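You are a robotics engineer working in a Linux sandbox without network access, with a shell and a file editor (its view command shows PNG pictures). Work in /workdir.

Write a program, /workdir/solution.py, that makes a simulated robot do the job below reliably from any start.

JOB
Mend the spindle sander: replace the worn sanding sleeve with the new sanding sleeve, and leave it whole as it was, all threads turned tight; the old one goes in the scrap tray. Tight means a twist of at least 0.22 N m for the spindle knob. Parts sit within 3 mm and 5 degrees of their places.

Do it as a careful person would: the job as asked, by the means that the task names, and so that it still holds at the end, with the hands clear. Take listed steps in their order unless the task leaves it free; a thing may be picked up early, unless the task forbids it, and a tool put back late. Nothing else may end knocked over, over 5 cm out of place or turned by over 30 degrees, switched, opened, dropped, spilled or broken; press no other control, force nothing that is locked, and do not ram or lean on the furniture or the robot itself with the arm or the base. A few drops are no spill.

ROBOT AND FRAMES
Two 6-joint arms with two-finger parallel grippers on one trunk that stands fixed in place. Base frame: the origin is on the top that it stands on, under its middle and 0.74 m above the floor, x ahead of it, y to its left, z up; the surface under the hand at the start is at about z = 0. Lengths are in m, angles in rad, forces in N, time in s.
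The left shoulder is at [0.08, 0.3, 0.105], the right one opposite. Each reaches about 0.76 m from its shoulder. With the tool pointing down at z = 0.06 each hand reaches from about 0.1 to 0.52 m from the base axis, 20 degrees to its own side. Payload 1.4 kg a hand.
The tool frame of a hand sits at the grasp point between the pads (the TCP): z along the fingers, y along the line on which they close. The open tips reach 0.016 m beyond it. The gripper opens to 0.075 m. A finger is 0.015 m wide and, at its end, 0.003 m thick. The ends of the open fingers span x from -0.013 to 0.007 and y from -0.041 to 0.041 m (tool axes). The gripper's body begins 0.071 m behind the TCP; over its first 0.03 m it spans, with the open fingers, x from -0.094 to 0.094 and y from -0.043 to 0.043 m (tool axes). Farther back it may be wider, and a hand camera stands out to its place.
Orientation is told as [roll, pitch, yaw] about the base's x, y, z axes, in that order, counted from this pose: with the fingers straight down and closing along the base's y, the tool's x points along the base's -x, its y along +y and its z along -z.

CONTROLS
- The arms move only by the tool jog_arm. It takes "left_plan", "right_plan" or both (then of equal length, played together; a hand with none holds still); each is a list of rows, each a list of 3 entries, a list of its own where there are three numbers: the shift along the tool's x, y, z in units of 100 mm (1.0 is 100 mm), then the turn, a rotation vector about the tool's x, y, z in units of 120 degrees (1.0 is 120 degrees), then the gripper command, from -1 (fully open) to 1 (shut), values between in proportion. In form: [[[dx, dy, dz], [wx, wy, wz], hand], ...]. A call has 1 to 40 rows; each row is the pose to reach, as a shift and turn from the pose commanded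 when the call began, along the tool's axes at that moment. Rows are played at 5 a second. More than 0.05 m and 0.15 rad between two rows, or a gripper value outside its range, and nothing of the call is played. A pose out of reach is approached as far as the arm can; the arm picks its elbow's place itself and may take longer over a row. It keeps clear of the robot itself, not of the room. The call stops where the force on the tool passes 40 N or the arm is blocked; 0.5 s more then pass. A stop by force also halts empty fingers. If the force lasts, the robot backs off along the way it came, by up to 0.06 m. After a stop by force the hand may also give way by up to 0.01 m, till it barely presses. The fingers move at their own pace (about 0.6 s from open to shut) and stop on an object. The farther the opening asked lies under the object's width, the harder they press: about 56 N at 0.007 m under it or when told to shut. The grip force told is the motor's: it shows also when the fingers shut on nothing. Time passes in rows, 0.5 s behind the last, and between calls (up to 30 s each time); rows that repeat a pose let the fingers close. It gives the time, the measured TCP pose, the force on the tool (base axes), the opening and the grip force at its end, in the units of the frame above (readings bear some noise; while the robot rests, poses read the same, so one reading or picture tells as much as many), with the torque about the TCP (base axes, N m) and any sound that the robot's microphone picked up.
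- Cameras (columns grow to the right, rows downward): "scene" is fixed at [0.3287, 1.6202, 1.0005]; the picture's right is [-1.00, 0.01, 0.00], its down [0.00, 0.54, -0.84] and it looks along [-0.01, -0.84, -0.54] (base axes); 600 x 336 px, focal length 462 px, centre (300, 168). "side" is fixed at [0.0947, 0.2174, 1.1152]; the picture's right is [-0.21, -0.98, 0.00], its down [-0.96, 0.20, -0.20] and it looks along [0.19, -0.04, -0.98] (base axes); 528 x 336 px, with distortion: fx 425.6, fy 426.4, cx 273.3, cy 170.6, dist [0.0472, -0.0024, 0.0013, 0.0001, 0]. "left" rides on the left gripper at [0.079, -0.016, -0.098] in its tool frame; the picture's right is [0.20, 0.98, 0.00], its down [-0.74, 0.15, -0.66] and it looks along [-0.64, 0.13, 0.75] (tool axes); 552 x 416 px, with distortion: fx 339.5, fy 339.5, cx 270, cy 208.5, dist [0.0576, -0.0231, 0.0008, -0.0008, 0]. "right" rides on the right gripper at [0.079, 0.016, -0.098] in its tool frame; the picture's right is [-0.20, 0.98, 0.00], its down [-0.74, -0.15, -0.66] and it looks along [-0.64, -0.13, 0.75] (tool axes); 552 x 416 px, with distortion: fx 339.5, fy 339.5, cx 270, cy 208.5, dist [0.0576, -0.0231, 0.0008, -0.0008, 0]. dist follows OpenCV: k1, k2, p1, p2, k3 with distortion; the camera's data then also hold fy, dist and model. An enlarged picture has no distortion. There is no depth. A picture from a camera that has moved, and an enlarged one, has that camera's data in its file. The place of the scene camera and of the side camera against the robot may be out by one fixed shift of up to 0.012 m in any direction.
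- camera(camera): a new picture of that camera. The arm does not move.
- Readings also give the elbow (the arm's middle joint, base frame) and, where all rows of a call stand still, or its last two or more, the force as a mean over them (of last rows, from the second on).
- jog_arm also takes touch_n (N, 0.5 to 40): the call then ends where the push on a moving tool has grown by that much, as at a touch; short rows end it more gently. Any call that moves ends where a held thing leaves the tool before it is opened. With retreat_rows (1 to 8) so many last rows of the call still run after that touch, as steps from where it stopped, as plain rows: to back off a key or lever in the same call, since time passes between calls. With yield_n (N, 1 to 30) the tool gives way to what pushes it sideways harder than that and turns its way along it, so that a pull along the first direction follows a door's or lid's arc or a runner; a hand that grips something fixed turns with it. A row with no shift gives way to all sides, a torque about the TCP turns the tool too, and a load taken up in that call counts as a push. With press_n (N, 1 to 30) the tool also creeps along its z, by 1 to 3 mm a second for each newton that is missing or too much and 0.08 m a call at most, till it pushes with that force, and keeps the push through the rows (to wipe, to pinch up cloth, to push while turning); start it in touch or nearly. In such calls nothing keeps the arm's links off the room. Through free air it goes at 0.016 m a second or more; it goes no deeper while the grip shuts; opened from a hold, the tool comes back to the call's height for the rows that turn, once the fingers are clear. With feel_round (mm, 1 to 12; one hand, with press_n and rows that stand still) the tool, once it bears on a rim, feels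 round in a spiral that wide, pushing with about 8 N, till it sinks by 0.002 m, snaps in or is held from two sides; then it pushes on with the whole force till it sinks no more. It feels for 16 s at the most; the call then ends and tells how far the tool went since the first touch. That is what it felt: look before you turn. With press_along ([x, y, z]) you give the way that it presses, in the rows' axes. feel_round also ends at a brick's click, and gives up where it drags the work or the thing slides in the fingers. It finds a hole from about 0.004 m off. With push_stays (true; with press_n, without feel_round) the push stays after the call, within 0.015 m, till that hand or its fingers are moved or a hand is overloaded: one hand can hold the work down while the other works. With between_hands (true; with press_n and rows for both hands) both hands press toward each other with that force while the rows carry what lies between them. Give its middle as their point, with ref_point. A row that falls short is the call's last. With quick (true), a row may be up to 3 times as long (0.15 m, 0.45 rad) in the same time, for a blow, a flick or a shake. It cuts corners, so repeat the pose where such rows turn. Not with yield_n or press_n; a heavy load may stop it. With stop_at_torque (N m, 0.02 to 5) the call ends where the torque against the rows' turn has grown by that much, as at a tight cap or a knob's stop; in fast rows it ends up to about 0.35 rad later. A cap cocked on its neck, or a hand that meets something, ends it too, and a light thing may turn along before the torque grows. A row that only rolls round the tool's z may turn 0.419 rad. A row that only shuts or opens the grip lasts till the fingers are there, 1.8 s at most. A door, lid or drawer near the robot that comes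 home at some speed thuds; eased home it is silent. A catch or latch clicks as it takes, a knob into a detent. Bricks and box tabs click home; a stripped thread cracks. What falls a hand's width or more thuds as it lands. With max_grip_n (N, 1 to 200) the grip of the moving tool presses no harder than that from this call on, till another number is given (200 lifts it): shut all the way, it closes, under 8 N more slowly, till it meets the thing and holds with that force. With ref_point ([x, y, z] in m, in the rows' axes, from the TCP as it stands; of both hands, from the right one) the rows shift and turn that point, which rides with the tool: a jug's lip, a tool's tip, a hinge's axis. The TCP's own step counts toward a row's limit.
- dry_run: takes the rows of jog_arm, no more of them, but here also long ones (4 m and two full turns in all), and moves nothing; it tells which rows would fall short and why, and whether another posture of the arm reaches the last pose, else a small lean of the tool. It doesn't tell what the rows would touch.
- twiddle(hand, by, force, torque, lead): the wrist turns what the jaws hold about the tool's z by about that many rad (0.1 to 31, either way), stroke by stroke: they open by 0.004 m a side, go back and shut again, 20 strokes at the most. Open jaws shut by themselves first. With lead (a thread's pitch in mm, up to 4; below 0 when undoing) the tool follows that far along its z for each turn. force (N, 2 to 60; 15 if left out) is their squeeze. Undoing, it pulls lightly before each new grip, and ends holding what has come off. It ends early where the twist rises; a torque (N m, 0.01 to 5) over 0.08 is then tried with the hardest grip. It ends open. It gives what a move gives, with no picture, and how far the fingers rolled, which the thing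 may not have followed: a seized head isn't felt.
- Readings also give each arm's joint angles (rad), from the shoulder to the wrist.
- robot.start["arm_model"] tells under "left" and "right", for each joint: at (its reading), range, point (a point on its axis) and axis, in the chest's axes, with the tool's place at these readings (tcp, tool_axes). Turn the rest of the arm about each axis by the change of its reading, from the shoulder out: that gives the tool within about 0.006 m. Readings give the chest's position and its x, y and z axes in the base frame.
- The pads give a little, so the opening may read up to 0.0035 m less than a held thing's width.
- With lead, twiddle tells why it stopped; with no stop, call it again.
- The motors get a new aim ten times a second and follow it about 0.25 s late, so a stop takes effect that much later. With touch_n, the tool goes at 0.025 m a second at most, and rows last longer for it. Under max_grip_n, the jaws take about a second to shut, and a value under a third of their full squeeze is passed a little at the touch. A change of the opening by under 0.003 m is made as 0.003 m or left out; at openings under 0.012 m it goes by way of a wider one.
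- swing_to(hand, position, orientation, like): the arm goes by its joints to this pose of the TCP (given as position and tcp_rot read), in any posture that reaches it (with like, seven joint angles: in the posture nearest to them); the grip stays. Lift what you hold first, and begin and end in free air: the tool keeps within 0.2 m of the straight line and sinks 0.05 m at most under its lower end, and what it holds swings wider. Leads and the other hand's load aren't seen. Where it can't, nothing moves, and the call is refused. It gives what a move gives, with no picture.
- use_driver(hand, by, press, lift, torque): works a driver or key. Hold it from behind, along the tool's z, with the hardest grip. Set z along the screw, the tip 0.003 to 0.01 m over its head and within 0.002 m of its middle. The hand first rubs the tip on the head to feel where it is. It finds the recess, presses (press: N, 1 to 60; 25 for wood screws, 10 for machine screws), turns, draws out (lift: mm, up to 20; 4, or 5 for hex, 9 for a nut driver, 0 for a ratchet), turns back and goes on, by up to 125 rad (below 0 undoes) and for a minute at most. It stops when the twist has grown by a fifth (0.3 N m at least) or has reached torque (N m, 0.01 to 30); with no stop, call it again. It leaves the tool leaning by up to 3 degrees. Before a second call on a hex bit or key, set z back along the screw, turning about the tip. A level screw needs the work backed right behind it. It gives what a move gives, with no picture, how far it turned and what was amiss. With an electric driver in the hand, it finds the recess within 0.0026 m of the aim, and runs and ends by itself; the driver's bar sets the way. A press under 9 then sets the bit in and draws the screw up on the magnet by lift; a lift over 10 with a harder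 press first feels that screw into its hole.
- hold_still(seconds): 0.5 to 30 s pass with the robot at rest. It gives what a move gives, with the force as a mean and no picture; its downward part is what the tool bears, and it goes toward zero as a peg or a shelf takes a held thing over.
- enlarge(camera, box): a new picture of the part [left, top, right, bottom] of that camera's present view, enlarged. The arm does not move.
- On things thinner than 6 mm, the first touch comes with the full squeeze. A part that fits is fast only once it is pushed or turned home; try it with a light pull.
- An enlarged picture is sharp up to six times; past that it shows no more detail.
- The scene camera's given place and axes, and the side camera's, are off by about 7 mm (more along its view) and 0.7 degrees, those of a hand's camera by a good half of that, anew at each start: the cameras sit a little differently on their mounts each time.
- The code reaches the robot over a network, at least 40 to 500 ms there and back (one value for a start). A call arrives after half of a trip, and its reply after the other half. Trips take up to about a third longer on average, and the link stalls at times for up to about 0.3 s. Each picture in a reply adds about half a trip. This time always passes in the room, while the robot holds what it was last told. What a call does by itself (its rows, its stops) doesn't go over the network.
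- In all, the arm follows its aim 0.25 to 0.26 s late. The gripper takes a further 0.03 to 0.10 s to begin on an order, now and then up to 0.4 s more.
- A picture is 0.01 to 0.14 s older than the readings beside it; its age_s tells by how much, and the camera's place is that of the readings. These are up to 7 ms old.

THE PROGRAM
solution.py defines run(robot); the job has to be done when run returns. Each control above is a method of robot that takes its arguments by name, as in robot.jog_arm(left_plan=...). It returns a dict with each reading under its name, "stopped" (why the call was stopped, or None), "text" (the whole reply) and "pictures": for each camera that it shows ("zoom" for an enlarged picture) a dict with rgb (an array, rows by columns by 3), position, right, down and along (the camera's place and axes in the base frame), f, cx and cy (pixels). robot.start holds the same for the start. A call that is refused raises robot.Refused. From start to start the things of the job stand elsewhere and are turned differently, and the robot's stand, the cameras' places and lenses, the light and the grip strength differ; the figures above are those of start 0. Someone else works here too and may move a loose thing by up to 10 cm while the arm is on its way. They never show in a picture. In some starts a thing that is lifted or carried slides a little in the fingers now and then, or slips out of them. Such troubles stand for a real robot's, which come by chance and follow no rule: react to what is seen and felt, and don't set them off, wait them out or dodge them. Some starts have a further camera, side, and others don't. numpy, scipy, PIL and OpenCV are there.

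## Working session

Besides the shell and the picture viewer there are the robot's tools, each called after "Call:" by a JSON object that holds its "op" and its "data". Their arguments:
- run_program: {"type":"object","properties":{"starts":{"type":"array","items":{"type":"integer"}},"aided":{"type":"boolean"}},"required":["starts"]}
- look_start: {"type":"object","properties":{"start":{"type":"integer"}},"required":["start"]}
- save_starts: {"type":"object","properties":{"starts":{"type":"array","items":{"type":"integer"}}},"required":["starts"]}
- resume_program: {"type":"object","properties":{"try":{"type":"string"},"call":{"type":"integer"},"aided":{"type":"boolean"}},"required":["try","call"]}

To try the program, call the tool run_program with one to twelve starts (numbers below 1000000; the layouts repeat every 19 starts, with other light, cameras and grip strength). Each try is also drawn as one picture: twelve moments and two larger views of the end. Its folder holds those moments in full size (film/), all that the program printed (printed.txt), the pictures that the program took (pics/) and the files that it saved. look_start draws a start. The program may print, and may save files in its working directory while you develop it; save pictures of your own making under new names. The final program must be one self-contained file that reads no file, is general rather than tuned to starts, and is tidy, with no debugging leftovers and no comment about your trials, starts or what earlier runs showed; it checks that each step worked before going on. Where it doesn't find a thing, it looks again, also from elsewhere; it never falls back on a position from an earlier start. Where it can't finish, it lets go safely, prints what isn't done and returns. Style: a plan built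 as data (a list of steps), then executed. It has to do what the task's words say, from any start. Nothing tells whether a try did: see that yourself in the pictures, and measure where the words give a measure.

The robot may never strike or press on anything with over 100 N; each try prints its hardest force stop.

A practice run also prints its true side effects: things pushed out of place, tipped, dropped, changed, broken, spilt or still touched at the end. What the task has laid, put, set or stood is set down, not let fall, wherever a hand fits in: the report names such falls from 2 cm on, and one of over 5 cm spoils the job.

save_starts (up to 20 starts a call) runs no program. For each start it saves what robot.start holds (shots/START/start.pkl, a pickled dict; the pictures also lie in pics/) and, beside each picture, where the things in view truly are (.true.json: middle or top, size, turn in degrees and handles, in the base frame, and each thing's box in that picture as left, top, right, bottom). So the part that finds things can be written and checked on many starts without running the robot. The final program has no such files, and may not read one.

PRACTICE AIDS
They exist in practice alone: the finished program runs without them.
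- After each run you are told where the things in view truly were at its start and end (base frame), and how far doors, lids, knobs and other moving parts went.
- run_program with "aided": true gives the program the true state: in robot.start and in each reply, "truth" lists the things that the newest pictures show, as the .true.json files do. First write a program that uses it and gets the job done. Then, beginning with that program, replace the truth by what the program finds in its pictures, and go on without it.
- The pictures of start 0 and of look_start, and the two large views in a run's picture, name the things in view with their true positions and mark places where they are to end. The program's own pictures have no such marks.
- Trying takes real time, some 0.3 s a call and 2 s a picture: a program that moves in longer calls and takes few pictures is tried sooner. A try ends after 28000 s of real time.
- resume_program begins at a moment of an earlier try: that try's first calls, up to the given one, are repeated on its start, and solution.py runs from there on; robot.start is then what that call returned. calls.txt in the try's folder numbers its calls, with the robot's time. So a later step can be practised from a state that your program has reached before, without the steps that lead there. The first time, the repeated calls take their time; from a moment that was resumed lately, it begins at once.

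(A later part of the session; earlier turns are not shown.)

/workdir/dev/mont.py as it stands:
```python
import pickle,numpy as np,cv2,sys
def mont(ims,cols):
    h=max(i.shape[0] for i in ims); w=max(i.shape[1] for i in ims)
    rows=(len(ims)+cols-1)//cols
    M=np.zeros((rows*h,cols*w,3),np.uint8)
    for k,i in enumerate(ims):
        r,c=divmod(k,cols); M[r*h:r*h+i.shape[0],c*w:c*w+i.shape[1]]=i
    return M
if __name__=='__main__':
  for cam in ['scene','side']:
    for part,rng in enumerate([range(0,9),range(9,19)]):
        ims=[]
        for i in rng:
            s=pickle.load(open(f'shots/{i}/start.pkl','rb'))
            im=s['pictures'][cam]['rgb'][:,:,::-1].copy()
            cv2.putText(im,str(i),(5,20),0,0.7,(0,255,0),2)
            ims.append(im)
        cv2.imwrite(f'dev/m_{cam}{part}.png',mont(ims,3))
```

```bash
cd /workdir && cat src/p3* src/p4*
```

```text
# ------------------------------------------------------------------------------ things

PLATE_TOP, PLATE_HALF = 0.014, (0.0659, 0.1359)
DRUM_TOP, ROD_TOP = 0.059, 0.073
TRAY_FLOOR, TRAY_RIM, TRAY_HALF = 0.004, 0.04, (0.0825, 0.0675)
PITCH = 0.00125


def plate_edges(eye):
    """The red ring, green label, screws and rim of the sander's plate, round the spindle's foot."""
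    top = PLATE_TOP * Z
    label = np.array([[-0.038, 0.05, 0], [-0.012, 0.05, 0], [-0.012, 0.12, 0], [-0.038, 0.12, 0]]) + top
    groups = [circle_edges(top, 0.042, 72, RED)]
    groups += [line_edges(label[i], label[(i + 1) % 4], outward, count, GREEN)
               for i, (outward, count) in enumerate([(-Y, 6), (X, 14), (Y, 6), (-X, 14)])]
    groups += [circle_edges(top + [x, y, 0], 0.0048, 12, LIGHT)
               for x, y in product((-0.0541, 0.0541), (-0.1243, 0.1243))]
    for outward, along in ((X, Y), (-X, Y), (Y, X), (-Y, X)):
        out, length = (abs(axis[:2] @ PLATE_HALF) for axis in (outward, along))
        rims = [(out, PLATE_TOP), (out + 0.0041, 0.0064), (out + 0.0041, 0.001)]
        out, z = max(rims, key=lambda rim: (rim[0] - eye @ outward) / (eye[2] - rim[1]))
        middle = out * outward + z * Z
        groups.append(line_edges(middle - length * along, middle + length * along, outward,
                                 round(length * 300), GREY))
    return joined(groups)


class Thing:
    """Something to find. Its frame lies in the middle of its foot, z up its axis.

    Its look tells how it stands out; its tint bounds the logarithms of red and blue over green.
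    """
    step = 0.004            # of the search grid
    enough = 0.5            # the share of its edges that must show
    pose = None             # where it was last seen

    def __init__(self, name, look, tint):
        self.name, self.look, self.tint = name, look, tint
        self.body = self.solid(48)

    def edges(self, eye):
        return self.body.outline(eye, self.look + 0.4 * ANY)

    def rests(self):
        """The ways it can lie on a level top, with its middle over the origin."""
        return [Pose()]

    def tint_fits(self, view, pose):
        """Whether its colour, where that shows best, is the right one."""
        edges = self.body.outline(view.eye(pose), self.look)
        inside = [edges.points - depth * edges.outward for depth in (0.001, 0.003, 0.006)]
        tones = view.tones(pose.place(np.concatenate(inside)))
        tones = tones[np.isfinite(tones[:, 0])]
        if len(tones) < 20:
            return False
        red, green, blue = np.median(tones[np.argsort(-contrast(tones, self.look))[:len(tones) // 3]], axis=0)
        return all(low < more < high for more, (low, high) in zip((red - green, blue - green), self.tint))

    def fit(self, view, pose, spread):
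        """Fits it to the picture; the spread tells how far each of its six freedoms may be out."""
        pixels = max(spread[:3]) / view.pixel_size(pose.p)
        fit = view.snap(self.edges, pose, spread, [reach for reach in (20, 13, 8, 5) if reach < 2 * pixels] + [3, 3])
        return fit if self.tint_fits(view, fit.pose) else fit._replace(share=0)

    def refine(self, view, pose):
        """Slides and turns it on its support till it fits."""
        return self.fit(view, pose, [self.step, self.step, 0.002, 0.01, 0.01, 0.15])

    def scores(self, view, rest, places, step):
        """How much each of some places close together looks as if it lay there."""
        middle = rest + places.mean(0)
        eye, pixel = view.eye(middle), view.pixel_size(middle.p)
        return (view.edge_scores(thinned(self.edges(eye), 48), rest, places, round(0.6 * step / pixel))
                + view.colour_scores(thinned(self.body.outline(eye, self.look), 20), rest, places, 0.6 * step) / 2)

    def search(self, view, middle, half, level):
        """The best fit anywhere in a square; level gives the height of the support at a place, or NaN."""
        step, rests = max(self.step, 2.5 * view.pixel_size(middle)), self.rests()
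        places = middle * FLAT + grid((half + step / 2, half + step / 2, 0), step)
        places[:, 2] = level(places)
        places = places[np.all(abs(view.pixels(places) - view.size / 2) < view.size * 0.6, axis=1)]
        patches = np.rint(3 * unit(places - view.pose.p)) @ [1, 10, 100]
        scores = np.zeros((len(rests), len(places)))
        for (row, rest), patch in product(enumerate(rests), set(patches)):
            scores[row, patches == patch] = self.scores(view, rest, places[patches == patch], step)
        fits = []
        for _ in range(min(8, scores.size)):
            row, column = np.unravel_index(np.argmax(scores), scores.shape)
            fits.append(self.refine(view, rests[row] + places[column]))
            near = apart(places, places[column]) < 3 * step
            scores[:, near] -= 0.03
            scores[row, near] = -1
        return best_fit(fits)


class Sander(Thing):
    """Sought by the red ring on its plate."""
    enough = 0.45

    def solid(self, count):
        return Solid((ring(0.042, count), PLATE_TOP - 0.001, PLATE_TOP))

    def edges(self, eye):
        return plate_edges(eye)

    def scores(self, view, rest, places, step):
        return view.colour_scores(circle_edges(PLATE_TOP * Z, 0.042, 24, RED), rest, places, 0.6 * step)

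    def refine(self, view, pose):
        plate = Solid((oblong(PLATE_HALF, 48), 0, PLATE_TOP))
        best = max((rest + pose.p for rest in swept(Pose(), pi, 0.05)), key=lambda pose: view.colour_scores(
            plate.outline(view.eye(pose), GREY), pose, np.zeros((1, 3)), 0.008)[0])
        return best_fit(self.fit(view, best @ end, [0.02, 0.02, 0.01, 0.06, 0.06, 0.1])
                        for end in swept(Pose(), 2 * pi, pi))


class Tray(Thing):
    step, enough = 0.012, 0.35

    def solid(self, count):
        return Solid((oblong(TRAY_HALF, 2 * count), 0, TRAY_RIM))

    def rests(self):
        return swept(Pose(), pi)


class Part(Thing):
    """A part of the spindle. Its foot meets the spindle at the height mouth and goes down to seat.

    Its holds are the heights over its foot and the tilts of the tool at which it can be gripped.
    """
    grips_round = 24        # how many ways round its axis it offers the same grip
    reversible = True       # whether its two ends are alike
    bite = 0.0              # how far beyond the TCP it is gripped
    upset = False           # whether it may have tipped over

    def fit(self, view, pose, spread):
        """Tries all shifts within the spread first, as shadows would lead a fit from afar astray."""
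        shifts = grid(spread[:3], 0.00099)
        scores = view.edge_scores(self.edges(view.eye(pose)), pose, shifts) - 0.01 * norm(shifts / spread[:3], axis=1)
        return super().fit(view, pose + shifts[np.argmax(scores)], np.r_[np.minimum(spread[:3], 0.001), spread[3:]])

    def tipped(self):
        """The ways it can lie other than upright, turned about the upright."""
        return []

    def rests(self):
        return self.standing() + self.tipped() * self.upset

    def standing(self):
        return [Pose()]

    def on_side(self, radius):
        return Pose([-self.height / 2, 0, radius], turn(pi / 2 * Y))

    def alike(self, pose):
        """Its other frames, which leave it just where it is."""
        ends = [pose] + [pose @ Pose(self.height * Z, DOWN)] * self.reversible
        return [end @ Pose(R=turn(2 * pi * i / self.grips_round * Z)) for end in ends for i in range(self.grips_round)]

    def middle(self, pose):
        return pose.place(self.height / 2 * Z)

    def span(self, pose):
        """The heights of its lowest and highest points."""
        heights = pose.place(self.body.points)[:, 2]
        return heights.min(), heights.max()

    def grip(self, height, tilt):
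        """The tool's pose, in the part's frame, when it grips the part."""
        axes = tool_axes(0, tilt)
        return Pose(height * Z - self.bite * axes[:, 2], axes)


class Sleeve(Part):
    radius, bore, height = 0.022, 0.0193, 0.0506
    mouth, seat = DRUM_TOP, 0.008
    width, force = 0.0416, 15
    holds = [*product((0.034, 0.052), (0, 0.2, 0.4, -0.3, 0.6, -0.5)), (0.036, 0.9), (0.036, -0.75)]

    def solid(self, count):
        return Solid((ring(self.radius, count), 0, self.height))

    def tipped(self):
        return swept(self.on_side(self.radius), pi)

    def edges(self, eye):
        end = self.height * Z * (eye[2] > self.height / 2)
        rim = circle_edges(end, self.radius, 48, LIGHT)
        rim = chosen(rim, dot(rim.outward, eye - rim.points) > 0)
        opening = [rim, circle_edges(end, self.bore, 48, -LIGHT)] * (not 0 < eye[2] < self.height)
        return joined([self.body.outline(eye, ANY)] + opening)


class Washer(Part):
    radius, bore, height = 0.0234, 0.0044, 0.0042
    mouth, seat = ROD_TOP, DRUM_TOP
    width, force, bite = 0.045, 20, 0.013
    holds = list(product([0.0], (0, 0.2, -0.2, 0.4)))

    def solid(self, count):
        return Solid((ring(self.radius, max(count, 20)), 0, self.height))

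    def edges(self, eye):
        rim = circle_edges(self.height * Z, self.radius, 48, ANY)
        rim = chosen(rim, dot(rim.outward, eye - rim.points) > 0)
        return joined([self.body.outline(eye, ANY), rim, circle_edges(self.height * Z, self.bore, 20, ANY)])


class Knob(Part):
    radius, hub, neck, height = 0.02, 0.009, 0.0164, 0.0265
    mouth, seat, tight = ROD_TOP, 0.07, 0.063
    width, force = 0.031, 30
    holds = list(product([0.022], (0, 0.2, 0.4, -0.3)))
    grips_round, reversible = 4, False

    def solid(self, count):
        star = ring(lambda angle: 0.0165 - 0.0032 * np.cos(4 * angle), max(count, 16))
        return Solid((star, self.neck, self.height), (ring(self.hub, count * 2 // 3), 0, self.neck))

    def standing(self):
        return swept(Pose(), pi / 2)

    def tipped(self):
        return swept(self.on_side(0.0158), 2 * pi) + swept(Pose(self.height * Z, DOWN), pi / 2)


# ------------------------------------------------------------------------------ arms

OPEN = 0.075
TIPS_CLEAR, LOAD_CLEAR = 0.104, 0.086       # heights for travelling over the spindle
CONTACT = 0.0045                            # a hand that stays this far above its aim bears on something

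# The outline of an open finger, and the corners of the hand camera, in the tool frame.
FINGER = np.array([[-94, 64, -57], [-48.23, 39.6, -34.19], [-16.41, 37.47, 0.91], [-3.84, 37.45, 14.83],
                   [6.32, 37.47, 14.87], [7.12, 40.04, 15.31], [7.16, 44.91, -12.22], [7.16, 63.65, -56.97]]) / 1000
CAMERA = np.array(list(product((0.07, 0.1), (-0.03, 0.03), (-0.088, -0.11))))


class Trouble(Exception):
    """Something went otherwise than planned."""


def fingers(opening):
    finger = FINGER + (opening - OPEN) / 2 * Y
    return finger, finger * [1, -1, 1]


def finger_edges(eye):
    return joined([line_edges(a, b, side * unit(np.cross(b - a, a - eye)), count, -LIGHT)
                   for side, corners in zip((1, -1), fingers(OPEN))
                   for a, b, count in zip(corners[1:], corners[2:], (10, 10, 5, 2, 12, 10))])


def hand_points(opening):
    return np.concatenate([CAMERA] + [np.linspace(finger[:-1], finger[1:], 4).reshape(-1, 3)
                                      for finger in fingers(opening)])


def lifted(pose, part=None, hold=None):
    """The tool's pose, raised till the hand, and a part that it holds so, pass over everything."""
    lowest = pose.place(hand_points(OPEN))[:, 2].min()
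    if part is None:
        return pose + max(TIPS_CLEAR - lowest, 0) * Z
    return pose + max(LOAD_CLEAR - min(lowest, part.span(pose @ hold)[0]), 0) * Z


class Arm:
    """One arm, commanded in true poses: what the readings miss is learnt from the hand camera."""
    JOINTS = [0, 1, 3, 4, 5, 6]
    # The errors are six joint offsets, a shift of the foot and the sag of four joints.
    USUAL = np.r_[np.zeros(9), 0.035, 0, 0.07, 0.04]
    SPREAD = np.r_[0.05, np.full(5, 0.035), 0.02, 0.02, 0.01, 0.04, 0.03, 0.06, 0.04]

    def __init__(self, robot, name):
        self.robot, self.name = robot, name
        model, chest = robot.start["arm_model"][name], np.array(robot.start["chest position"])
        self.zero, self.limits, points, axes = (np.array(model[key])[self.JOINTS]
                                                for key in ("at", "range", "point", "axis"))
        self.points, self.axes = points + chest, unit(axes)
        self.tool = Pose(model["tcp"] + chest, squared_up(np.transpose(model["tool_axes"])))
        self.errors, self.trim, self.sightings = np.zeros(13), np.zeros(6), []
        self.grip, self.load, self.hold = -1.0, None, Pose()
        self.note(robot.start)
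        self.aim = self.joints
        view = View(robot.start["pictures"][name])
        seen = view.snap(finger_edges, self.read(self.joints), [0.004] * 3 + [0.005] * 3,
                         (30, 20, 12, 6, 3), view.pose.p)
        self.mount = seen.pose.inverse() @ view.pose

    # Kinematics

    def chain(self, joints):
        """The tool's pose as the robot reckons it, with the joints' axes and a point on each."""
        link, axes, points = Pose(), [], []
        for axis, point, R in zip(self.axes, self.points, turn(self.axes * (joints - self.zero)[:, None])):
            axes.append(link.R @ axis)
            points.append(link.place(point))
            link = link @ Pose(point - R @ point, R)
        return link @ self.tool, np.array(axes), np.array(points)

    def read(self, joints):
        return self.chain(joints)[0]

    def modelled(self, joints, errors):
        tool, axes, points = self.chain(joints)
        errors = errors + self.USUAL
        levers = dot(axes, np.cross(Z, tool.place(-0.12 * Z) - points))
        return self.read(joints + errors[:6] + levers * np.r_[0, errors[9:], 0]) + errors[6:9]

    def true(self, joints):
        return self.modelled(joints, self.errors).nudged(self.trim)

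    def solve(self, pose, joints, forward=None, margin=0.04):
        """From a guess, the joint angles that come nearest to a pose, above all to its position."""
        low, high = self.limits.T + [[margin], [-margin]]
        joints, weights = np.clip(joints, low, high), np.repeat([1, 0.03], 3)
        for _ in range(15):
            tool, axes, points = self.chain(joints)
            J = np.c_[np.cross(axes, tool.p - points), axes] * weights
            miss = (forward or self.true)(joints).change_to(pose) * weights
            step = lsq_linear(J.T, miss, np.clip([low - joints, high - joints], -0.4, 0.4), "bvls").x
            joints = joints + step
            if norm(step) < 2e-4:
                break
        return joints

    def posture(self, pose):
        swing, roll = bearing(pose.p - self.foot) * self.axes[0, 2], self.roll(pose) * self.axes[-1, 2]
        return self.solve(pose, np.array([swing, 0.3, 1.6, 1.2, pi / 2, roll]))

    def meets(self, joints, pose, lean=0.15):
        miss = self.true(joints).change_to(pose)
        return norm(miss[:3]) < 0.003 and norm(miss[3:]) < lean

    def reaches(self, *poses):
        """Whether it can go through these poses, the last one exactly, and keep clear of its own body."""
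        stops = [self.aim]
        for pose in poses:
            stops.append(self.posture(pose))
            if not self.meets(stops[-1], pose, 0.01 if pose is poses[-1] else 0.06):
                return False
        path = np.concatenate([np.linspace(a, b, 6)[1:] for a, b in zip(stops, stops[1:])])
        return "fall short" not in self.robot.dry_run(**self.rows(path))["text"]

    def roll(self, pose):
        """How far the hand is turned from facing away from the arm's foot."""
        return wrap(bearing(np.cross(pose.R[:, 1], Z)) - bearing(pose.p - self.foot))

    def facing(self, point, roll=0.0, tilt=0.0):
        return Pose(point, tool_axes(bearing(point - self.foot) + roll, tilt))

    @property
    def foot(self):
        return (self.points[0] + self.errors[6:9]) * FLAT

    @property
    def pose(self):
        return self.true(self.joints)

    @property
    def aimed(self):
        return self.true(self.aim)

    # Sensing

    def note(self, reply):
        angles, position, rotation, self.opening, self.torque = (
            reply[f"{self.name}_{key}"] for key in ("joint angles", "position", "tcp_rot", "gripper_width", "torque"))
        pose = Pose(position, Rotation.from_euler("xyz", rotation).as_matrix() @ DOWN)
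        self.joints = self.solve(pose, np.array(angles)[self.JOINTS], self.read, -0.1)

    def view(self):
        view = View(self.robot.camera(camera=self.name)["pictures"][self.name]).seen_from(self.pose @ self.mount)
        for finger in fingers(self.opening):
            view.blank(self.pose.place(finger))
        return view

    def learn(self, pose):
        """Takes in where the tool has been seen to be."""
        def misses(errors):
            return np.concatenate([self.modelled(joints, errors).change_to(seen) / np.repeat([0.002, 0.008], 3)
                                   for joints, seen in self.sightings])

        if all(norm(self.joints - joints) > 0.15 for joints, _ in self.sightings):
            self.sightings.append((self.joints, pose))
            self.errors = robust_fit(misses, self.errors, self.SPREAD, 1, 30 if len(self.sightings) < 4 else 3)
        self.trim = self.modelled(self.joints, self.errors).change_to(pose)

    # Moving

    def rows(self, path):
        steps = (self.read(self.aim).inverse() @ self.read(joints) for joints in path)
        return {f"{self.name}_plan": [[list(step.p * 10), list(turn_of(step.R) / (2 * pi / 3)), self.grip]
                                      for step in steps]}

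    def play(self, path, **options):
        """Goes through these joint angles; tells whether a limit among the options ended that."""
        for first in range(0, len(path), 40):
            part = path[first:first + 40]
            reply = self.robot.jog_arm(**self.rows(part), **options)
            self.note(reply)
            stop = reply["stopped"]
            self.aim = self.joints if stop else part[-1]
            if self.load and (self.opening < self.load.width / 3 or "left the tool" in str(stop)):
                self.load.pose = (self.pose @ self.hold).at_height(0)
                name, self.load, self.hold = self.load.name, None, Pose()
                raise Trouble(f"the {name} slipped out of the fingers")
            if stop and "stop_at_torque" not in options:
                raise Trouble(stop)
            if stop:
                return True
        return False

    def follow(self, poses, **options):
        path = [self.aim]
        for pose in poses:
            path.append(self.solve(pose, path[-1]))
            if not self.meets(path[-1], pose):
                raise Trouble(f"the {self.name} arm does not reach")
        return self.play(path[1:], **options)

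    def move(self, pose, step=0.02):
        """In a straight line."""
        start = self.aimed
        change = start.change_to(pose)
        count = int(max(norm(change[:3]) / step, norm(change[3:]) / 0.13)) + 1
        self.follow([start.nudged(change * (i + 1) / count) for i in range(count)])

    def spin(self, angle, centre, rise=0.0, **options):
        """About the upright through a centre."""
        start, count = self.aimed, int(abs(angle) / 0.13) + 1
        return self.follow([start.turned(share * angle * Z, centre) + share * rise * Z
                            for share in np.arange(1, count + 1) / count], **options)

    def aloft(self, pose):
        return lifted(pose, self.load, self.hold)

    def rise(self):
        top = self.aloft(self.aimed)
        if top.p[2] > self.aimed.p[2] + 0.004:
            self.move(top, 0.012)

    def travel(self, pose):
        """Rises and goes by the joints to hover over a pose."""
        self.rise()
        start, end = self.aim, self.posture(self.aloft(pose))
        poses = [self.true(joints) for joints in np.linspace(start, end, 11)]
        changes = np.array([a.change_to(b) for a, b in zip(poses, poses[1:])])
        count = int(10 * max(norm(changes[:, :3], axis=1).max() / 0.025, norm(changes[:, 3:], axis=1).max() / 0.12))
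        path = np.linspace(start, end, count + 2)[1:]
        self.play([self.solve(self.aloft(self.true(joints)), joints) for joints in path])

    def miss(self, pose):
        """How far the held part's foot, or else the TCP, is from where it would be in that pose."""
        return (pose @ self.hold).p - (self.pose @ self.hold).p

    def settle(self, pose, tolerance=0.0006):
        """Goes to a pose nearby and makes up for the joints' softness and friction."""
        self.move(pose)
        for _ in range(5):
            if norm(self.miss(pose)) < tolerance:
                break
            self.move(self.aimed + 0.8 * self.miss(pose))

    def lower(self, pose, step=0.008):
        """Goes down to a pose or till something bears the hand; gives the height still left."""
        slack = (self.pose.p - self.aimed.p)[2].clip(-0.001, 0.001)
        for _ in range(40):
            miss = self.miss(pose)
            if miss[2] > -0.0008 or (self.pose.p - self.aimed.p)[2] - slack > CONTACT:
                break
            self.move(self.aimed + np.maximum(miss, [-1, -1, -step]) * [0.6, 0.6, 1], 0.004)
        return -self.miss(pose)[2]

    def ease(self, press=0.001):
        """Bears only lightly on what is under it."""
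        self.move(self.aimed.at_height(self.pose.p[2] - press))

    def open(self, opening=OPEN):
        self.load, self.hold, self.grip = None, Pose(), 1 - 2 * min(opening, OPEN) / OPEN
        if abs(self.opening - opening) > 0.003:
            self.play([self.aim] * 3)

    def close_on(self, part):
        self.grip = 1.0
        self.play([self.aim] * 3, max_grip_n=part.force)
        if abs(self.opening - part.width) > 0.004:
            self.open(self.opening + 0.02)
            raise Trouble(f"the fingers missed the {part.name}")
        self.load, self.hold = part, self.pose.inverse() @ part.pose
```

```bash
cd /workdir && cat src/p5*
```

```text
# ------------------------------------------------------------------------------ the job

LOOK_HEIGHT = 0.145
TIGHT = 0.42                # N m as read, which includes the wrist's own friction
NEUTRAL = ((-0.2, 0.25), (-0.5, 0.2))
SPOTS = np.array(list(product((-0.033, 0.033), (-0.1, 0.1), [PLATE_TOP])))      # for parts, on the plate
TRIES = np.r_[np.zeros((2, 3)), ring(0.0012, 4), ring(0.0022, 6)]               # to find a hole


class Job:
    def __init__(self, robot):
        self.robot = robot
        self.arms = [Arm(robot, name) for name in ("left", "right")]
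        self.sander = Sander("sander", RED, ((0.3, 3), (-0.6, 0.2)))
        self.tray = Tray("scrap tray", YELLOW, ((-0.05, 0.45), (-3, -0.5)))
        self.new = Sleeve("new sleeve", RED, ((0.4, 3), (-0.6, 0.1)))
        self.worn = Sleeve("worn sleeve", -LIGHT, ((-0.1, 0.36), (-0.7, 0.12)))
        self.washer = Washer("washer", GREY, NEUTRAL)
        self.knob = Knob("knob", -LIGHT, NEUTRAL)
        self.parts = [self.new, self.worn, self.washer, self.knob]

    # What is where

    @property
    def spindle(self):
        return self.sander.pose.p

    @property
    def worker(self):
        return self.nearest_arm(self.spindle)

    def nearest_arm(self, place):
        return min(self.arms, key=lambda arm: apart(arm.foot, place))

    def on_spindle(self, place):
        return self.sander.pose is not None and apart(place, self.spindle) < 0.01

    def within(self, thing, half, places):
        if thing.pose is None:
            return np.zeros(len(places), bool)
        return np.all(abs(thing.pose.inverse().place(places)[:, :2]) < half, axis=1)

    def level(self, places):
        """The height of what would bear a part at these places."""
        return np.select([self.within(self.sander, PLATE_HALF, places), self.within(self.tray, TRAY_HALF, places)],
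                         [PLATE_TOP, TRAY_FLOOR])

    def heights(self, places, around):
        """How high things stand at these places, apart from those at the point gripped."""
        rim = (self.within(self.tray, np.add(TRAY_HALF, 0.005), places)
               & ~self.within(self.tray, np.add(TRAY_HALF, -0.009), places))
        heights = np.where(rim, TRAY_RIM, self.level(places))
        posts = [(self.spindle, 0.02, ROD_TOP)]
        posts += [(part.middle(part.pose), part.radius, part.span(part.pose)[1]) for part in self.parts if part.pose]
        for middle, radius, top in posts:
            if apart(middle, around) > 0.01:
                heights = np.maximum(heights, (top + 0.006) * (apart(places, middle) < radius + 0.006))
        return heights

    def free_spots(self, part, arm):
        """Spots on the plate that no other part is on, the handiest for that arm first."""
        others = [other.middle(other.pose) for other in self.parts if other is not part and other.pose]
        spots = [spot for spot in self.sander.pose.place(SPOTS) if all(apart(spot, at) > 0.055 for at in others)]
        return [Pose(spot) for spot in sorted(spots, key=lambda spot: apart(spot, arm.foot))]

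    # Looking

    def look(self, arm):
        """A picture from the hand; where it shows the plate, that corrects the arm's pose."""
        view = arm.view()
        if arm.sightings:
            close = len(arm.sightings) > 2
            spread = [0.002] * 3 + [0.007] * 3 if close else [0.008] * 3 + [0.03] * 3
            fit = view.snap(plate_edges, self.sander.pose, spread, (13, 9, 6, 4, 3)[close:], arm.pose.p)
            if fit.count >= 80:
                arm.learn(self.sander.pose @ fit.pose.inverse() @ arm.pose)
        return view.seen_from(arm.pose @ arm.mount)

    def search(self, thing, view, middle, half):
        if thing not in self.parts:
            return thing.search(view, middle, half, lambda places: 0)
        return thing.search(view, middle, half, lambda places: np.where(
            apart(places, self.spindle) < 0.03, np.nan, self.level(places)))

    def fit_on_spindle(self, part, view):
        return best_fit(part.fit(view, rest + self.spindle + z * Z, [0.001, 0.001, 0.003, 0.005, 0.005, 0.15])
                        for rest in part.standing()[::2] for z in {part.seat, min(part.seat, Knob.tight)})

    def sees(self, thing, view, place, half=0.16):
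        """Whether the thing shows near a place. If so, its pose is noted."""
        fits = []
        if thing in self.parts and apart(place, self.spindle) < half:
            fits.append(self.fit_on_spindle(thing, view))
        if half > 0.01 or not fits:
            fits.append(self.search(thing, view, place, half))
        fit = best_fit(fits)
        if fit.share >= thing.enough:
            thing.pose = fit.pose
        return fit.share >= thing.enough

    def viewpoints(self, arm, place):
        """Poses from which the hand camera sees the surroundings of a place, the handiest first."""
        for roll, back in product((0, 0.9, -0.9, 1.7, -1.7), (0.05, 0.1, 0, 0.15, -0.03, 0.22, 0.3)):
            yaw = bearing(place - arm.foot) + roll
            pose = Pose(place - back * heading(yaw), tool_axes(yaw, back - 0.05)).at_height(LOOK_HEIGHT)
            if 0.14 < apart(pose.p, arm.foot) < 0.33 and pose.p[0] > 0.1 and arm.reaches(pose):
                yield pose

    def hints(self, thing):
        """Where to look: where it was, where the fixed cameras see it, and then all over."""
        if thing.pose:
            yield thing.pose.p
        self.park()
        views = [View(self.robot.camera(camera=name)["pictures"][name])
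                 for name in self.robot.start["pictures"] if name not in ("left", "right")]
        fits = [self.search(thing, view, 0.3 * X, 0.7) for view in views]
        yield from (fit.pose.p for fit in sorted(fits, key=lambda fit: -fit.share) if fit.share > 0.2)
        for arm in self.arms:
            inward = -np.sign(arm.foot[1])
            for angle, distance in ((0.9, 0.3), (1, 0.14), (0.3, 0.36), (0, 0.16), (-0.4, 0.3), (-1, 0.2)):
                yield arm.foot + distance * heading(inward * angle)

    def locate(self, thing):
        """Finds a thing with a hand camera."""
        for place in self.hints(thing):
            arm = self.nearest_arm(place)
            self.park(but=arm)
            for pose in islice(self.viewpoints(arm, place), 1):
                self.go(arm, pose)
                if self.sees(thing, self.look(arm), place):
                    return
        raise Trouble(f"the {thing.name} is nowhere to be seen")

    def find_sander(self):
        self.sander.pose = None
        self.locate(self.sander)
        self.sander.pose = self.sander.pose.upright().at_height(0)
        for part, z in ((self.worn, Sleeve.seat), (self.washer, Washer.seat), (self.knob, Knob.tight)):
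            part.pose = self.sander.pose.at_height(z)

    def calibrate(self):
        """Lets each hand look at the plate from several sides."""
        for arm in sorted(self.arms, key=lambda arm: -apart(arm.foot, self.spindle)):
            away = unit(self.spindle - arm.foot)
            distance = min(apart(self.spindle, arm.foot) - 0.02, 0.32)
            for back, roll, tilt in ((0.04, 0, 0), (0, -0.6, 0), (0.05, 0, 0.3), (0, 0.6, 0)):
                self.go(arm, arm.facing(arm.foot + (distance - back) * away + LOOK_HEIGHT * Z, roll, tilt))
                if arm.sightings:
                    self.look(arm)
                    continue
                fit = self.search(self.sander, arm.view(), self.spindle, 0.12)
                if fit.count >= 80 and fit.pose.angle_to(self.sander.pose) < 0.4:
                    arm.learn(self.sander.pose @ fit.pose.inverse() @ arm.pose)
            if len(arm.sightings) < 3:
                raise Trouble(f"the {arm.name} hand does not see the plate well enough")

    # Handling

    def park(self, but=None):
        for arm in self.arms:
            pose = arm.facing(arm.foot + 0.18 * heading(0.4 * np.sign(arm.foot[1])) + 0.155 * Z)
            if arm is not but and norm(arm.pose.p - pose.p) > 0.03:
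                arm.travel(pose)

    def go(self, arm, pose):
        self.park(but=arm)
        arm.travel(pose)

    def handiest(self, arm, part, poses, grip, roll=0.0):
        """Of the part's poses at which the arm has room to grip it so and to lift it, the one nearest that roll."""
        for pose in sorted(poses, key=lambda pose: abs(arm.roll(pose @ grip) - roll)):
            tool = pose @ grip
            if tool.R[2, 2] > -0.5 or abs(tool.R[2, 1]) > 0.13 or abs(arm.roll(tool)) > 2.2:
                continue
            hand = tool.place(hand_points(part.width + 0.02))
            if np.any(hand[:, 2] < self.heights(hand, part.middle(pose)) - 0.005):
                continue
            if arm.reaches(lifted(lifted(tool), part, grip.inverse()), tool):
                return pose
        return None

    def target(self, arm, part, places, grip):
        """The pose to give a part at the first of these places that the arm can bring it to."""
        for place in places:
            roll = pi / 2 * (part is self.knob and self.on_spindle(place.p))
            pose = self.handiest(arm, part, [turned + place.p * FLAT for turned in swept(place + -place.p * FLAT, 2 * pi)],
                                 grip, roll)
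            if pose:
                return pose
        return None

    def plan(self, part, arms, places):
        """An arm, the part's frame and the grip in it to take it by, and its pose at one of the places."""
        for arm in sorted(arms, key=lambda arm: max(apart(arm.foot, pose.p) for pose in [part.pose] + places[:1])):
            self.park(but=arm)
            for height, tilt in part.holds:
                grip = part.grip(height, tilt)
                start = self.handiest(arm, part, part.alike(part.pose), grip)
                end = start and self.target(arm, part, places, grip)
                if end:
                    return arm, start, grip, end
        return None

    def confirm(self, arm, part, pose, near):
        """The part's frame nearest to a pose, as the hand sees it now."""
        if self.sees(part, self.look(arm), part.middle(pose), near):
            part.pose = min(part.alike(part.pose), key=pose.angle_to)
            if part.pose.angle_to(pose) < 0.5:
                return part.pose
        raise Trouble(f"the {part.name} is not where it should be")

    def pick(self, arm, part, start, grip):
        self.go(arm, start @ grip)
        arm.open(part.width + 0.028)
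        start = self.confirm(arm, part, start, 0.02)
        arm.move((start @ grip).at_height(arm.pose.p[2]))
        arm.move((start @ grip).at_height(part.span(start)[1] + 0.026))
        if arm.lower(start @ grip) > 0.006:
            raise Trouble(f"the fingers did not get down to the {part.name}")
        start = self.confirm(arm, part, start, 0.006)
        arm.move(arm.aimed + arm.miss(start @ grip) * FLAT)
        arm.close_on(part)
        self.lift(arm)

    def lift(self, arm):
        arm.move(arm.aimed + 0.014 * Z, 0.004)
        if (arm.aimed.p - arm.pose.p)[2] > 0.008:
            name = arm.load.name
            self.release(arm)
            raise Trouble(f"the {name} is stuck")
        arm.rise()

    def measure_hold(self, arm):
        """Looks at how the part lies in the fingers."""
        part, view = arm.load, self.look(arm).seen_from(arm.mount)
        spread = [0.004, 0.001, 0.004, 0.02, 0.08, 0.02]
        fit = part.fit(view, arm.hold, spread)
        if fit.share < 0.7:
            fit = best_fit([fit] + [part.fit(view, arm.hold + [x, 0, z], spread)
                                    for x, z in product((-0.006, 0, 0.006), (-0.006, 0, 0.006, 0.012))])
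        if fit.share < part.enough:
            raise Trouble(f"the {part.name} lies askew in the fingers")
        arm.hold = fit.pose

    def set_down(self, arm, end):
        part = arm.load
        tool = end @ arm.hold.inverse()
        arm.move(tool.at_height(arm.pose.p[2]))
        arm.move(tool + 0.04 * Z)
        if arm.lower(tool + 0.006 * Z) > 0.004:
            raise Trouble(f"something is in the way of the {part.name}")
        arm.lower(tool + -0.012 * Z, 0.004)
        self.release(arm)

    def release(self, arm):
        part = arm.load
        part.pose = arm.pose @ arm.hold
        arm.ease()
        arm.open(part.width + 0.024)
        arm.rise()

    def insert(self, arm, end):
        """Lowers the held part onto the spindle, and tries again a little aside where it jams."""
        part = arm.load
        for aside in TRIES:
            above = end.at_height(part.mouth + 0.004) + aside
            arm.settle(above @ arm.hold.inverse(), 0.0015)
            self.measure_hold(arm)
            tool = above @ arm.hold.inverse()
            arm.settle(tool)
            left = arm.lower(tool + -min(0.016, above.p[2] - part.seat) * Z, 0.003)
            if part is self.knob and left < 0.0045 and self.engage(arm):
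                return
            if part is not self.knob and left < 0.003 and arm.lower(end @ arm.hold.inverse() + -0.005 * Z) < 0.008:
                return
            arm.move(arm.aimed.at_height(tool.p[2] + 0.002))
        raise Trouble(f"the {part.name} does not go onto the spindle")

    def put(self, arm, end):
        part = arm.load
        if self.on_spindle(end.p):
            self.go(arm, end @ arm.hold.inverse())
            self.insert(arm, end)
            self.release(arm)
        else:
            self.go(arm, end @ arm.hold.inverse())
            self.measure_hold(arm)
            self.set_down(arm, end)
        self.confirm(arm, part, end, 0.01)
        part.upset = False

    def fetch(self, part, arms, places):
        """Gets the part into one of these hands, ready for one of the places; gives the arm and the pose there.

        Where no grip serves both ends, the part is first stood on the plate and taken anew.
        """
        for _ in range(3):
            if self.worker.load is part:
                return self.worker, self.target(self.worker, part, places(), self.worker.hold.inverse())
            plan = direct = self.plan(part, arms, places())
            plan = plan or self.plan(part, self.arms, self.free_spots(part, self.nearest_arm(places()[0].p)))
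            if plan is None:
                break
            arm, start, grip, end = plan
            self.pick(arm, part, start, grip)
            if direct:
                return arm, end
            self.put(arm, end)
        raise Trouble(f"no arm can bring the {part.name} to its place")

    def lay_aside(self, part):
        self.put(*self.fetch(part, self.arms, lambda: self.free_spots(part, self.worker)))

    def mount(self, part):
        self.put(*self.fetch(part, [self.worker], lambda: [Pose(self.spindle + part.seat * Z)]))

    def scrap(self, part, tray):
        arm, end = self.fetch(part, self.arms, lambda: [Pose(tray.pose.p).at_height(TRAY_FLOOR)])
        self.go(arm, end @ arm.hold.inverse())
        if not self.sees(tray, self.look(arm), end.p, 0.12):
            raise Trouble("the scrap tray is not where it was")
        if apart(tray.pose.p, end.p) > 0.015:
            end = self.target(arm, part, [Pose(tray.pose.p).at_height(TRAY_FLOOR)], arm.hold.inverse())
        self.put(arm, end)

    # The thread

    def grip_knob(self, roll):
        """Closes on the knob on the spindle, between the lobes that bring the wrist nearest that roll."""
        arm, knob = self.worker, self.knob
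        grip = knob.grip(*knob.holds[0])
        arm.open(0.06)
        if not self.on_spindle(arm.pose.p):
            self.go(arm, arm.facing(self.spindle, roll))
        arm.spin(roll - arm.roll(arm.aimed), self.spindle)
        fit = self.fit_on_spindle(knob, self.look(arm))
        if fit.share < knob.enough:
            raise Trouble("the knob is not seen on the spindle")
        poses = knob.alike(Pose(self.spindle, fit.pose.upright().R).at_height(fit.pose.p[2]))
        knob.pose = min((pose for pose in poses if abs(arm.roll(pose @ grip)) < 2),
                        key=lambda pose: abs(arm.roll(pose @ grip) - roll))
        tool = knob.pose @ grip
        if arm.pose.p[2] > tool.p[2] + 0.004:
            arm.move(tool.at_height(arm.aimed.p[2]))
            if arm.lower(tool) > 0.003:
                raise Trouble("the fingers did not get down to the knob")
        arm.settle(tool, 0.002)
        arm.close_on(knob)
        return arm

    def stroke(self, arm, roll, **options):
        angle = roll - arm.roll(arm.aimed)
        return arm.spin(angle, self.spindle, PITCH * angle / (2 * pi), **options)

    def comes_off(self, arm):
        """Pulls lightly on the knob."""
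        height, aimed = arm.pose.p[2], arm.aimed
        arm.move(aimed.at_height(height + 0.01), 0.004)
        if arm.pose.p[2] > height + 0.0025:
            return True
        arm.move(aimed.at_height(height))
        return False

    def unscrew(self, knob):
        if not self.on_spindle(knob.pose.p):
            return None
        for _ in range(24):
            arm = self.grip_knob(-pi / 2)
            self.stroke(arm, pi / 2)
            if self.comes_off(arm):
                return self.lift(arm)
        raise Trouble("the knob does not come off")

    def engage(self, arm):
        """Gives the knob its first half turn; tells whether the thread took."""
        arm.ease(0.0025)
        self.stroke(arm, -pi / 2)
        if not self.comes_off(arm):
            return True
        self.stroke(arm, pi / 2)
        return False

    def tighten(self, knob):
        if not self.on_spindle(knob.pose.p):
            self.mount(knob)
        for _ in range(24):
            arm = self.grip_knob(pi / 2)
            if not self.stroke(arm, -pi / 2, stop_at_torque=0.15):
                continue
            while abs(arm.torque[2]) < TIGHT and arm.roll(arm.aimed) > -1.9:
                self.stroke(arm, arm.roll(arm.aimed) - 0.1)
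            if abs(arm.torque[2]) >= TIGHT:
                self.release(arm)
                if abs(knob.pose.p[2] - knob.tight) > 0.002:
                    raise Trouble("the knob jams before it is down")
                return
        raise Trouble("the knob does not get tight")

    # After trouble

    def clear_hand(self, arm):
        """Sets down what the hand holds, and takes it up."""
        if arm.load and self.on_spindle((arm.pose @ arm.hold).p):
            self.lift(arm)
        if arm.load:
            end = self.target(arm, arm.load, self.free_spots(arm.load, arm), arm.hold.inverse())
            self.go(arm, end @ arm.hold.inverse())
            self.set_down(arm, end)
        arm.rise()
        arm.open()

    def recover(self, things):
        """Empties the hands and looks for these things afresh."""
        for arm in self.arms:
            self.clear_hand(arm)
        for thing in things:
            thing.upset = True
            self.locate(thing)
```

```bash
cd /workdir && cat src/p6* && cat dev/harness.py dev/D.py dev/t_det.py dev/ed.py dev/S.py
```

```text
# ------------------------------------------------------------------------------ the plan

ATTEMPTS = 8


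def steps(job):
    """Each step is its name, its action and the things that it acts on."""
    return [
        ("find the sander", job.find_sander),
        ("calibrate the hands on its plate", job.calibrate),
        ("find the scrap tray", job.locate, job.tray),
        ("find the new sleeve", job.locate, job.new),
        ("unscrew the knob", job.unscrew, job.knob),
        ("lay the knob aside", job.lay_aside, job.knob),
        ("lay the washer aside", job.lay_aside, job.washer),
        ("put the worn sleeve in the scrap tray", job.scrap, job.worn, job.tray),
        ("put the new sleeve on the drum", job.mount, job.new),
        ("put the washer back", job.mount, job.washer),
        ("put the knob back", job.mount, job.knob),
        ("tighten the knob", job.tighten, job.knob),
        ("take the hands away", job.park),
    ]


def succeeds(job, name, action, *things):
    for attempt in range(ATTEMPTS):
        try:
            if attempt:
                job.recover(things)
            action(*things)
            return True
        except (Trouble, job.robot.Refused) as trouble:
            print(f"{name}: {trouble}")
    return False


def run(robot):
    job = Job(robot)
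    plan = steps(job)
    while plan and succeeds(job, *plan[0]):
        print("Done:", plan.pop(0)[0])
    if plan:
        succeeds(job, "let go", job.recover, [])
        print("Not done:", "; ".join(step[0] for step in plan))


# ---- dev harness
import pickle, time as _time, traceback, sys as _sys
np.set_printoptions(precision=4, suppress=True, linewidth=220)
import builtins as _b
_dbg = []
def dbg(*a):
    _dbg.append(' '.join(map(str, a)))
    if VERBOSE: _b.print(*a)
def print(*a, **k):
    _dbg.append(' '.join(map(str, a)))
    if VERBOSE or not _dbg[-1].startswith('Done'): _b.print(*a)
class Logged:
    def __init__(s, robot, replay=None, upto=0, live=True):
        s.r = robot; s.live = live
        s.Refused = robot.Refused if robot else RuntimeError
        s.old = pickle.load(open(f'/workdir/runs/{replay}/log.pkl', 'rb')) if replay else None
        s.upto = upto
        s.start = s.old[0][2] if s.old else robot.start
        if NOSIDE: s.start = dict(s.start, pictures={k: v for k, v in s.start['pictures'].items() if k != 'side'})
        s.log = [('start', {}, s.start)]; s.truth = {}; s.keep(s.start); s.fits = []
    def keep(s, r):
        s.fresh = {t['name']: t for t in r.get('truth', []) if 'centre' in t}
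        s.truth.update(s.fresh)
    def __getattr__(s, n):
        def f(**k):
            i = len(s.log)
            if s.old and i <= s.upto:
                on, ok, r = s.old[i]
                assert on == n, (i, on, n)
            else:
                if not s.live: raise SystemExit
                r = getattr(s.r, n)(**k)
            s.log.append((n, k, r))
            if n == 'camera': s.keep(r)
            if r.get('stopped'): dbg('      STOP', i, r['stopped'])
            for l in r['text'].split('\n'):
                if 'sound' in l or 'heard' in l: print('      SOUND', i, l)
            return r
        return f
NAMES = {'new sleeve': 'new sanding sleeve', 'worn sleeve': 'worn sanding sleeve', 'washer': 'spindle washer', 'knob': 'spindle knob', 'scrap tray': 'scrap tray'}
def instrument(bot):
    def N(): return len(bot.log) - 1
    J = {}
    def after(cls, name, show):
        f = getattr(cls, name)
        def g(*a, **k):
            r = f(*a, **k); show(r, *a); return r
        setattr(cls, name, g)
    def before(cls, name, show):
        f = getattr(cls, name)
        def g(*a, **k):
            show(*a); return f(*a, **k)
        setattr(cls, name, g)
    def mm(v): return np.round(np.asarray(v) * 1e3, 1)
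    def site():
        t = [t for t in bot.start.get('truth', []) if t['name'] in ('spindle knob', 'spindle washer', 'worn sanding sleeve')]
        if not t or J['job'].sander.pose is None: return None
        T = Pose(np.array(t[0]['centre']) * FLAT, turn(np.radians(t[0]['yaw'] + 90) * Z))
        return J['job'].sander.pose @ T.inverse()
    def err(thing, pose):
        t = bot.fresh.get(NAMES.get(thing.name)); W = site()
        if not t or not W or pose is None: return ''
        c = pose.place(getattr(thing, 'height', 0.04) / 2 * Z)
        return f"err {mm(c - W.place(np.array(t['centre'])))} yaw {t['yaw']} truetilt {t['tilt']} z {t['foot_top_z']}"
    def showfit(tag, thing, f, pose=None):
        pose = pose or f.pose
        if pose is not None: dbg(f'   [{N()}] {tag} {thing.name} share {f.share:.2f} n {f.count} at {mm(pose.p)} tilt {np.degrees(np.arccos(min(1, abs(pose.R[2, 2])))):.1f} {err(thing, pose)}')
        else: dbg(f'   [{N()}] {tag} {thing.name} nothing')
    after(Job, '__init__', lambda r, j, *a: J.update(job=j))
    def rec(r, thing, view, *a):
        bot.fits.append((N(), thing.name, view.pose.p, view.pose.R, r.pose.p, r.pose.R, r.share, r.count))
    after(Thing, 'fit', rec)
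    after(Job, 'search', lambda f, j, th, *a: showfit('search', th, f))
    after(Job, 'fit_on_spindle', lambda f, j, th, *a: showfit('spindle', th, f))
    def hold(r, j, arm):
        b = max([f for f in bot.fits if f[0] == N()], key=lambda f: f[6])
        showfit(f'hold {mm(arm.hold.p)}', arm.load, Fit(arm.pose @ arm.hold, b[7], b[6]))
    after(Job, 'measure_hold', hold)
    def learn(arm, pose):
        c = arm.pose.change_to(pose); dbg(f'   [{N()}] sight {arm.name} n {J.get("n")} {mm(c[:3])} {np.degrees(c[3:]).round(2)}')
    before(Arm, 'learn', learn)
    after(View, 'snap', lambda f, v, model, *a: J.update(n=f.count))
    after(Arm, 'lower', lambda r, a, *k: dbg(f'   [{N()}] lower left {r*1e3:.1f} lag {mm(a.pose.p - a.aimed.p)} miss {mm(a.miss(k[0]))}'))
    after(Arm, 'close_on', lambda r, a, p: dbg(f'   [{N()}] closed {a.name} on {p.name} {a.opening}'))
    after(Arm, 'settle', lambda r, a, p, *k: dbg(f'   [{N()}] settled {mm(a.miss(p))}'))
    after(Job, 'stroke', lambda r, j, a, *k: dbg(f'   [{N()}] stroke roll {a.roll(a.pose):.2f} torque {a.torque[2]} z {a.pose.p[2]:.4f} w {a.opening}'))
    after(Job, 'comes_off', lambda r, j, a: dbg(f'   [{N()}] comes off {r}'))
    def plan(r, j, part, *a):
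        if r: arm, start, grip, end = r[:4]; dbg(f'   [{N()}] plan {part.name} {arm.name} grip {mm(grip.p)} tilt {np.degrees(np.arccos(-grip.R[2,2])):.0f} from {mm(start.p)} roll {arm.roll(start @ grip):.2f} to {mm(end.p)} roll {arm.roll(end @ grip):.2f}')
        else: dbg(f'   [{N()}] plan {part.name}: none')
    after(Job, 'plan', plan)
_run = run
def run(robot):
    bot = Logged(robot, REPLAY, UPTO, robot is not None); instrument(bot); t0 = _time.process_time()
    try: _run(bot)
    except Exception: traceback.print_exc(file=_sys.stdout)
    finally:
        print('calls', len(bot.log), 'pictures', sum(e[0] == 'camera' for e in bot.log), 'cpu', round(_time.process_time() - t0))
        if robot is not None: open('debug.txt', 'w').write('\n'.join(_dbg) + '\n'); pickle.dump(bot.log, open('log.pkl', 'wb')); pickle.dump(bot.fits, open('fits.pkl', 'wb'))
    return bot
ATTEMPTS = 3
from S import *
from mont import mont
NAMES={'new':'new sanding sleeve','worn':'worn sanding sleeve','washer':'spindle washer','knob':'spindle knob'}
class R0:
    Refused=RuntimeError; start=start(1)
JOB=Job(R0)
def samples(pat='*'):
    for f in sorted(glob.glob(f'/workdir/dev/data/{pat}.pkl')):
        for d in pickle.load(open(f,'rb')): yield d
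def view_of(d):
    v=View.__new__(View); v.image=d['image'].astype(np.float32); v.pose=Pose(*d['cam']); v.focal=d['focal']; v.centre=d['centre']; v.distortion=d['dist']; v.size=np.array(v.image.shape[1::-1])
    v.maps={}
    return v
def job_of(d):
    JOB.sander.pose=Pose(*d['sander']); JOB.tray.pose=d['tray'] and Pose(*d['tray']); return JOB
def middle_of(d,key):
    t=d['truth'].get(NAMES[key]); return None if not t else Pose(*d['W']).place(np.array(t['centre']))
def crop_at(v,p,half=0.05,size=225,gamma=0.7,edges=None):
    c=v.pixels(p); h=half*v.focal[0]/norm(p-v.pose.p); sc=size/2/h; M=np.array([[sc,0,size/2-sc*c[0]],[0,sc,size/2-sc*c[1]]])
    im=cv2.warpAffine((255*(np.nan_to_num(v.image)/255)**gamma).astype(np.uint8)[:,:,::-1].copy(),M,(size,size),flags=cv2.INTER_CUBIC)
    if edges is not None:
        for q in v.pixels(edges)@M[:,:2].T+M[:,2]: cv2.circle(im,(int(q[0]*16),int(q[1]*16)),14,(0,255,0),-1,cv2.LINE_AA,4)
    return im
def label(im,t): cv2.putText(im,t,(3,12),0,0.42,(0,255,255),1); return im
from D import *
import time
def cases(pat,keys):
    for d in samples(pat):
        v=None
        for key in keys:
            m=middle_of(d,key); th=getattr(JOB,key)
            if m is None or d['load']==th.name: continue
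            t=d['truth'][NAMES[key]]
            v=v or view_of(d); j=job_of(d)
            if apart(m,j.spindle)<0.01 or norm(m-v.pose.p)>0.36: continue
            c=v.colours(v.pixels(m+ring(th.radius,16))[None])[0]
            if np.isfinite(c[:,0]).mean()<0.7: continue
            yield d,v,j,key,th,m,t
if __name__=='__main__':
    keys=sys.argv[1].split(','); half=float(sys.argv[2]); res={k:[] for k in keys}; ims=[]; t0=time.time(); rng=np.random.default_rng(0)
    for d,v,j,key,th,m,t in cases(sys.argv[3] if len(sys.argv)>3 else '*',keys):
        th.upset=bool(os.environ.get('UPSET')); fits=[]; f0=Thing.fit
        def rec(*a,**k): r=f0(*a,**k); fits.append(r); return r
        Thing.fit=rec
        f=j.search(th,v,m+rng.uniform(-1,1,3)*half/2,half); Thing.fit=f0
        e=apart(th.middle(f.pose),m) if f.pose else 1
        tilt=np.degrees(np.arccos(np.clip(f.pose.R[2,2],-1,1))) if f.pose else 0
        ok=e<0.01 and abs(tilt-t['tilt'])<15 or (th.reversible and e<0.01 and abs(180-tilt-t['tilt'])<15)
        false=max([x.share for x in fits if apart(th.middle(x.pose),m)>0.012]+[0])
        res[key].append((ok,f.share,e,false))
        if (not ok or f.share<float(os.environ.get('LOW',0.55))) and len(ims)<32:
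            ims.append(label(crop_at(v,m,0.05,edges=f.pose.place(th.edges(f.pose.inverse().place(v.pose.p)).points) if f.pose else None),f"{d['run'][1:3]}_{d['run'][9:]} {d['n']} {key} {f.share:.2f} {e*1e3:.0f}"))
    for k,r in res.items():
        r=np.array(r); ok=r[:,0]>0
        print(k,len(r),'ok',ok.sum(),'share pct',np.percentile(r[ok,1],[0,5,20,50]).round(2),'err',(np.percentile(r[ok,2],[50,90,100])*1e3).round(1),'false',np.percentile(r[:,3],[50,90,97,100]).round(2))
    print('time',round(time.time()-t0))
    if ims: cv2.imwrite('v.png',mont(ims,8))
def ed(f,*pairs):
    p='/workdir/src/'+f if not f.startswith('/') else f
    import glob
    p=glob.glob(p+'*')[0]; s=open(p).read()
    for pr in pairs:
        if len(pr)==2:
            assert s.count(pr[0])==1,(s.count(pr[0]),pr[0]); s=s.replace(*pr)
        else:
            a=s.index(pr[0]); b=s.index(pr[1],a); s=s[:a]+pr[2]+s[b:]
    open(p,'w').write(s)
import glob,os,sys,pickle,json,types
src=''.join(open(f).read() for f in sorted(glob.glob('/workdir/src/p*.py')))
exec(compile(src,'/workdir/dev/_all.py','exec'))
open('/workdir/dev/_all.py','w').write(src)
np.set_printoptions(precision=4,suppress=True,linewidth=200)
def start(n): return pickle.load(open(f'/workdir/shots/{n}/start.pkl','rb'))
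def truths(n):
    T={}
    for f in glob.glob(f'/workdir/shots/{n}/pics/*.true.json'):
        for t in json.load(open(f))['things']:
            if 'centre' in t: T[t['name']]=t
    return T
def true_pose(t):
    return Pose(np.array(t['centre'])*FLAT+t['foot_top_z'][0]*Z,turn(np.radians(t['yaw'])*Z))
def draw(view,pose,edges,im=None,col=(0,255,0),sc=1):
    if im is None: im=cv2.resize(np.nan_to_num(view.image).astype(np.uint8)[:,:,::-1].copy(),None,fx=sc,fy=sc,interpolation=cv2.INTER_CUBIC)
    for u in (view.pixels(pose.place(edges.points))+0.5)*sc-0.5:
        cv2.circle(im,(int(round(u[0]*16)),int(round(u[1]*16))),12,col,-1,cv2.LINE_AA,4)
    return im
```

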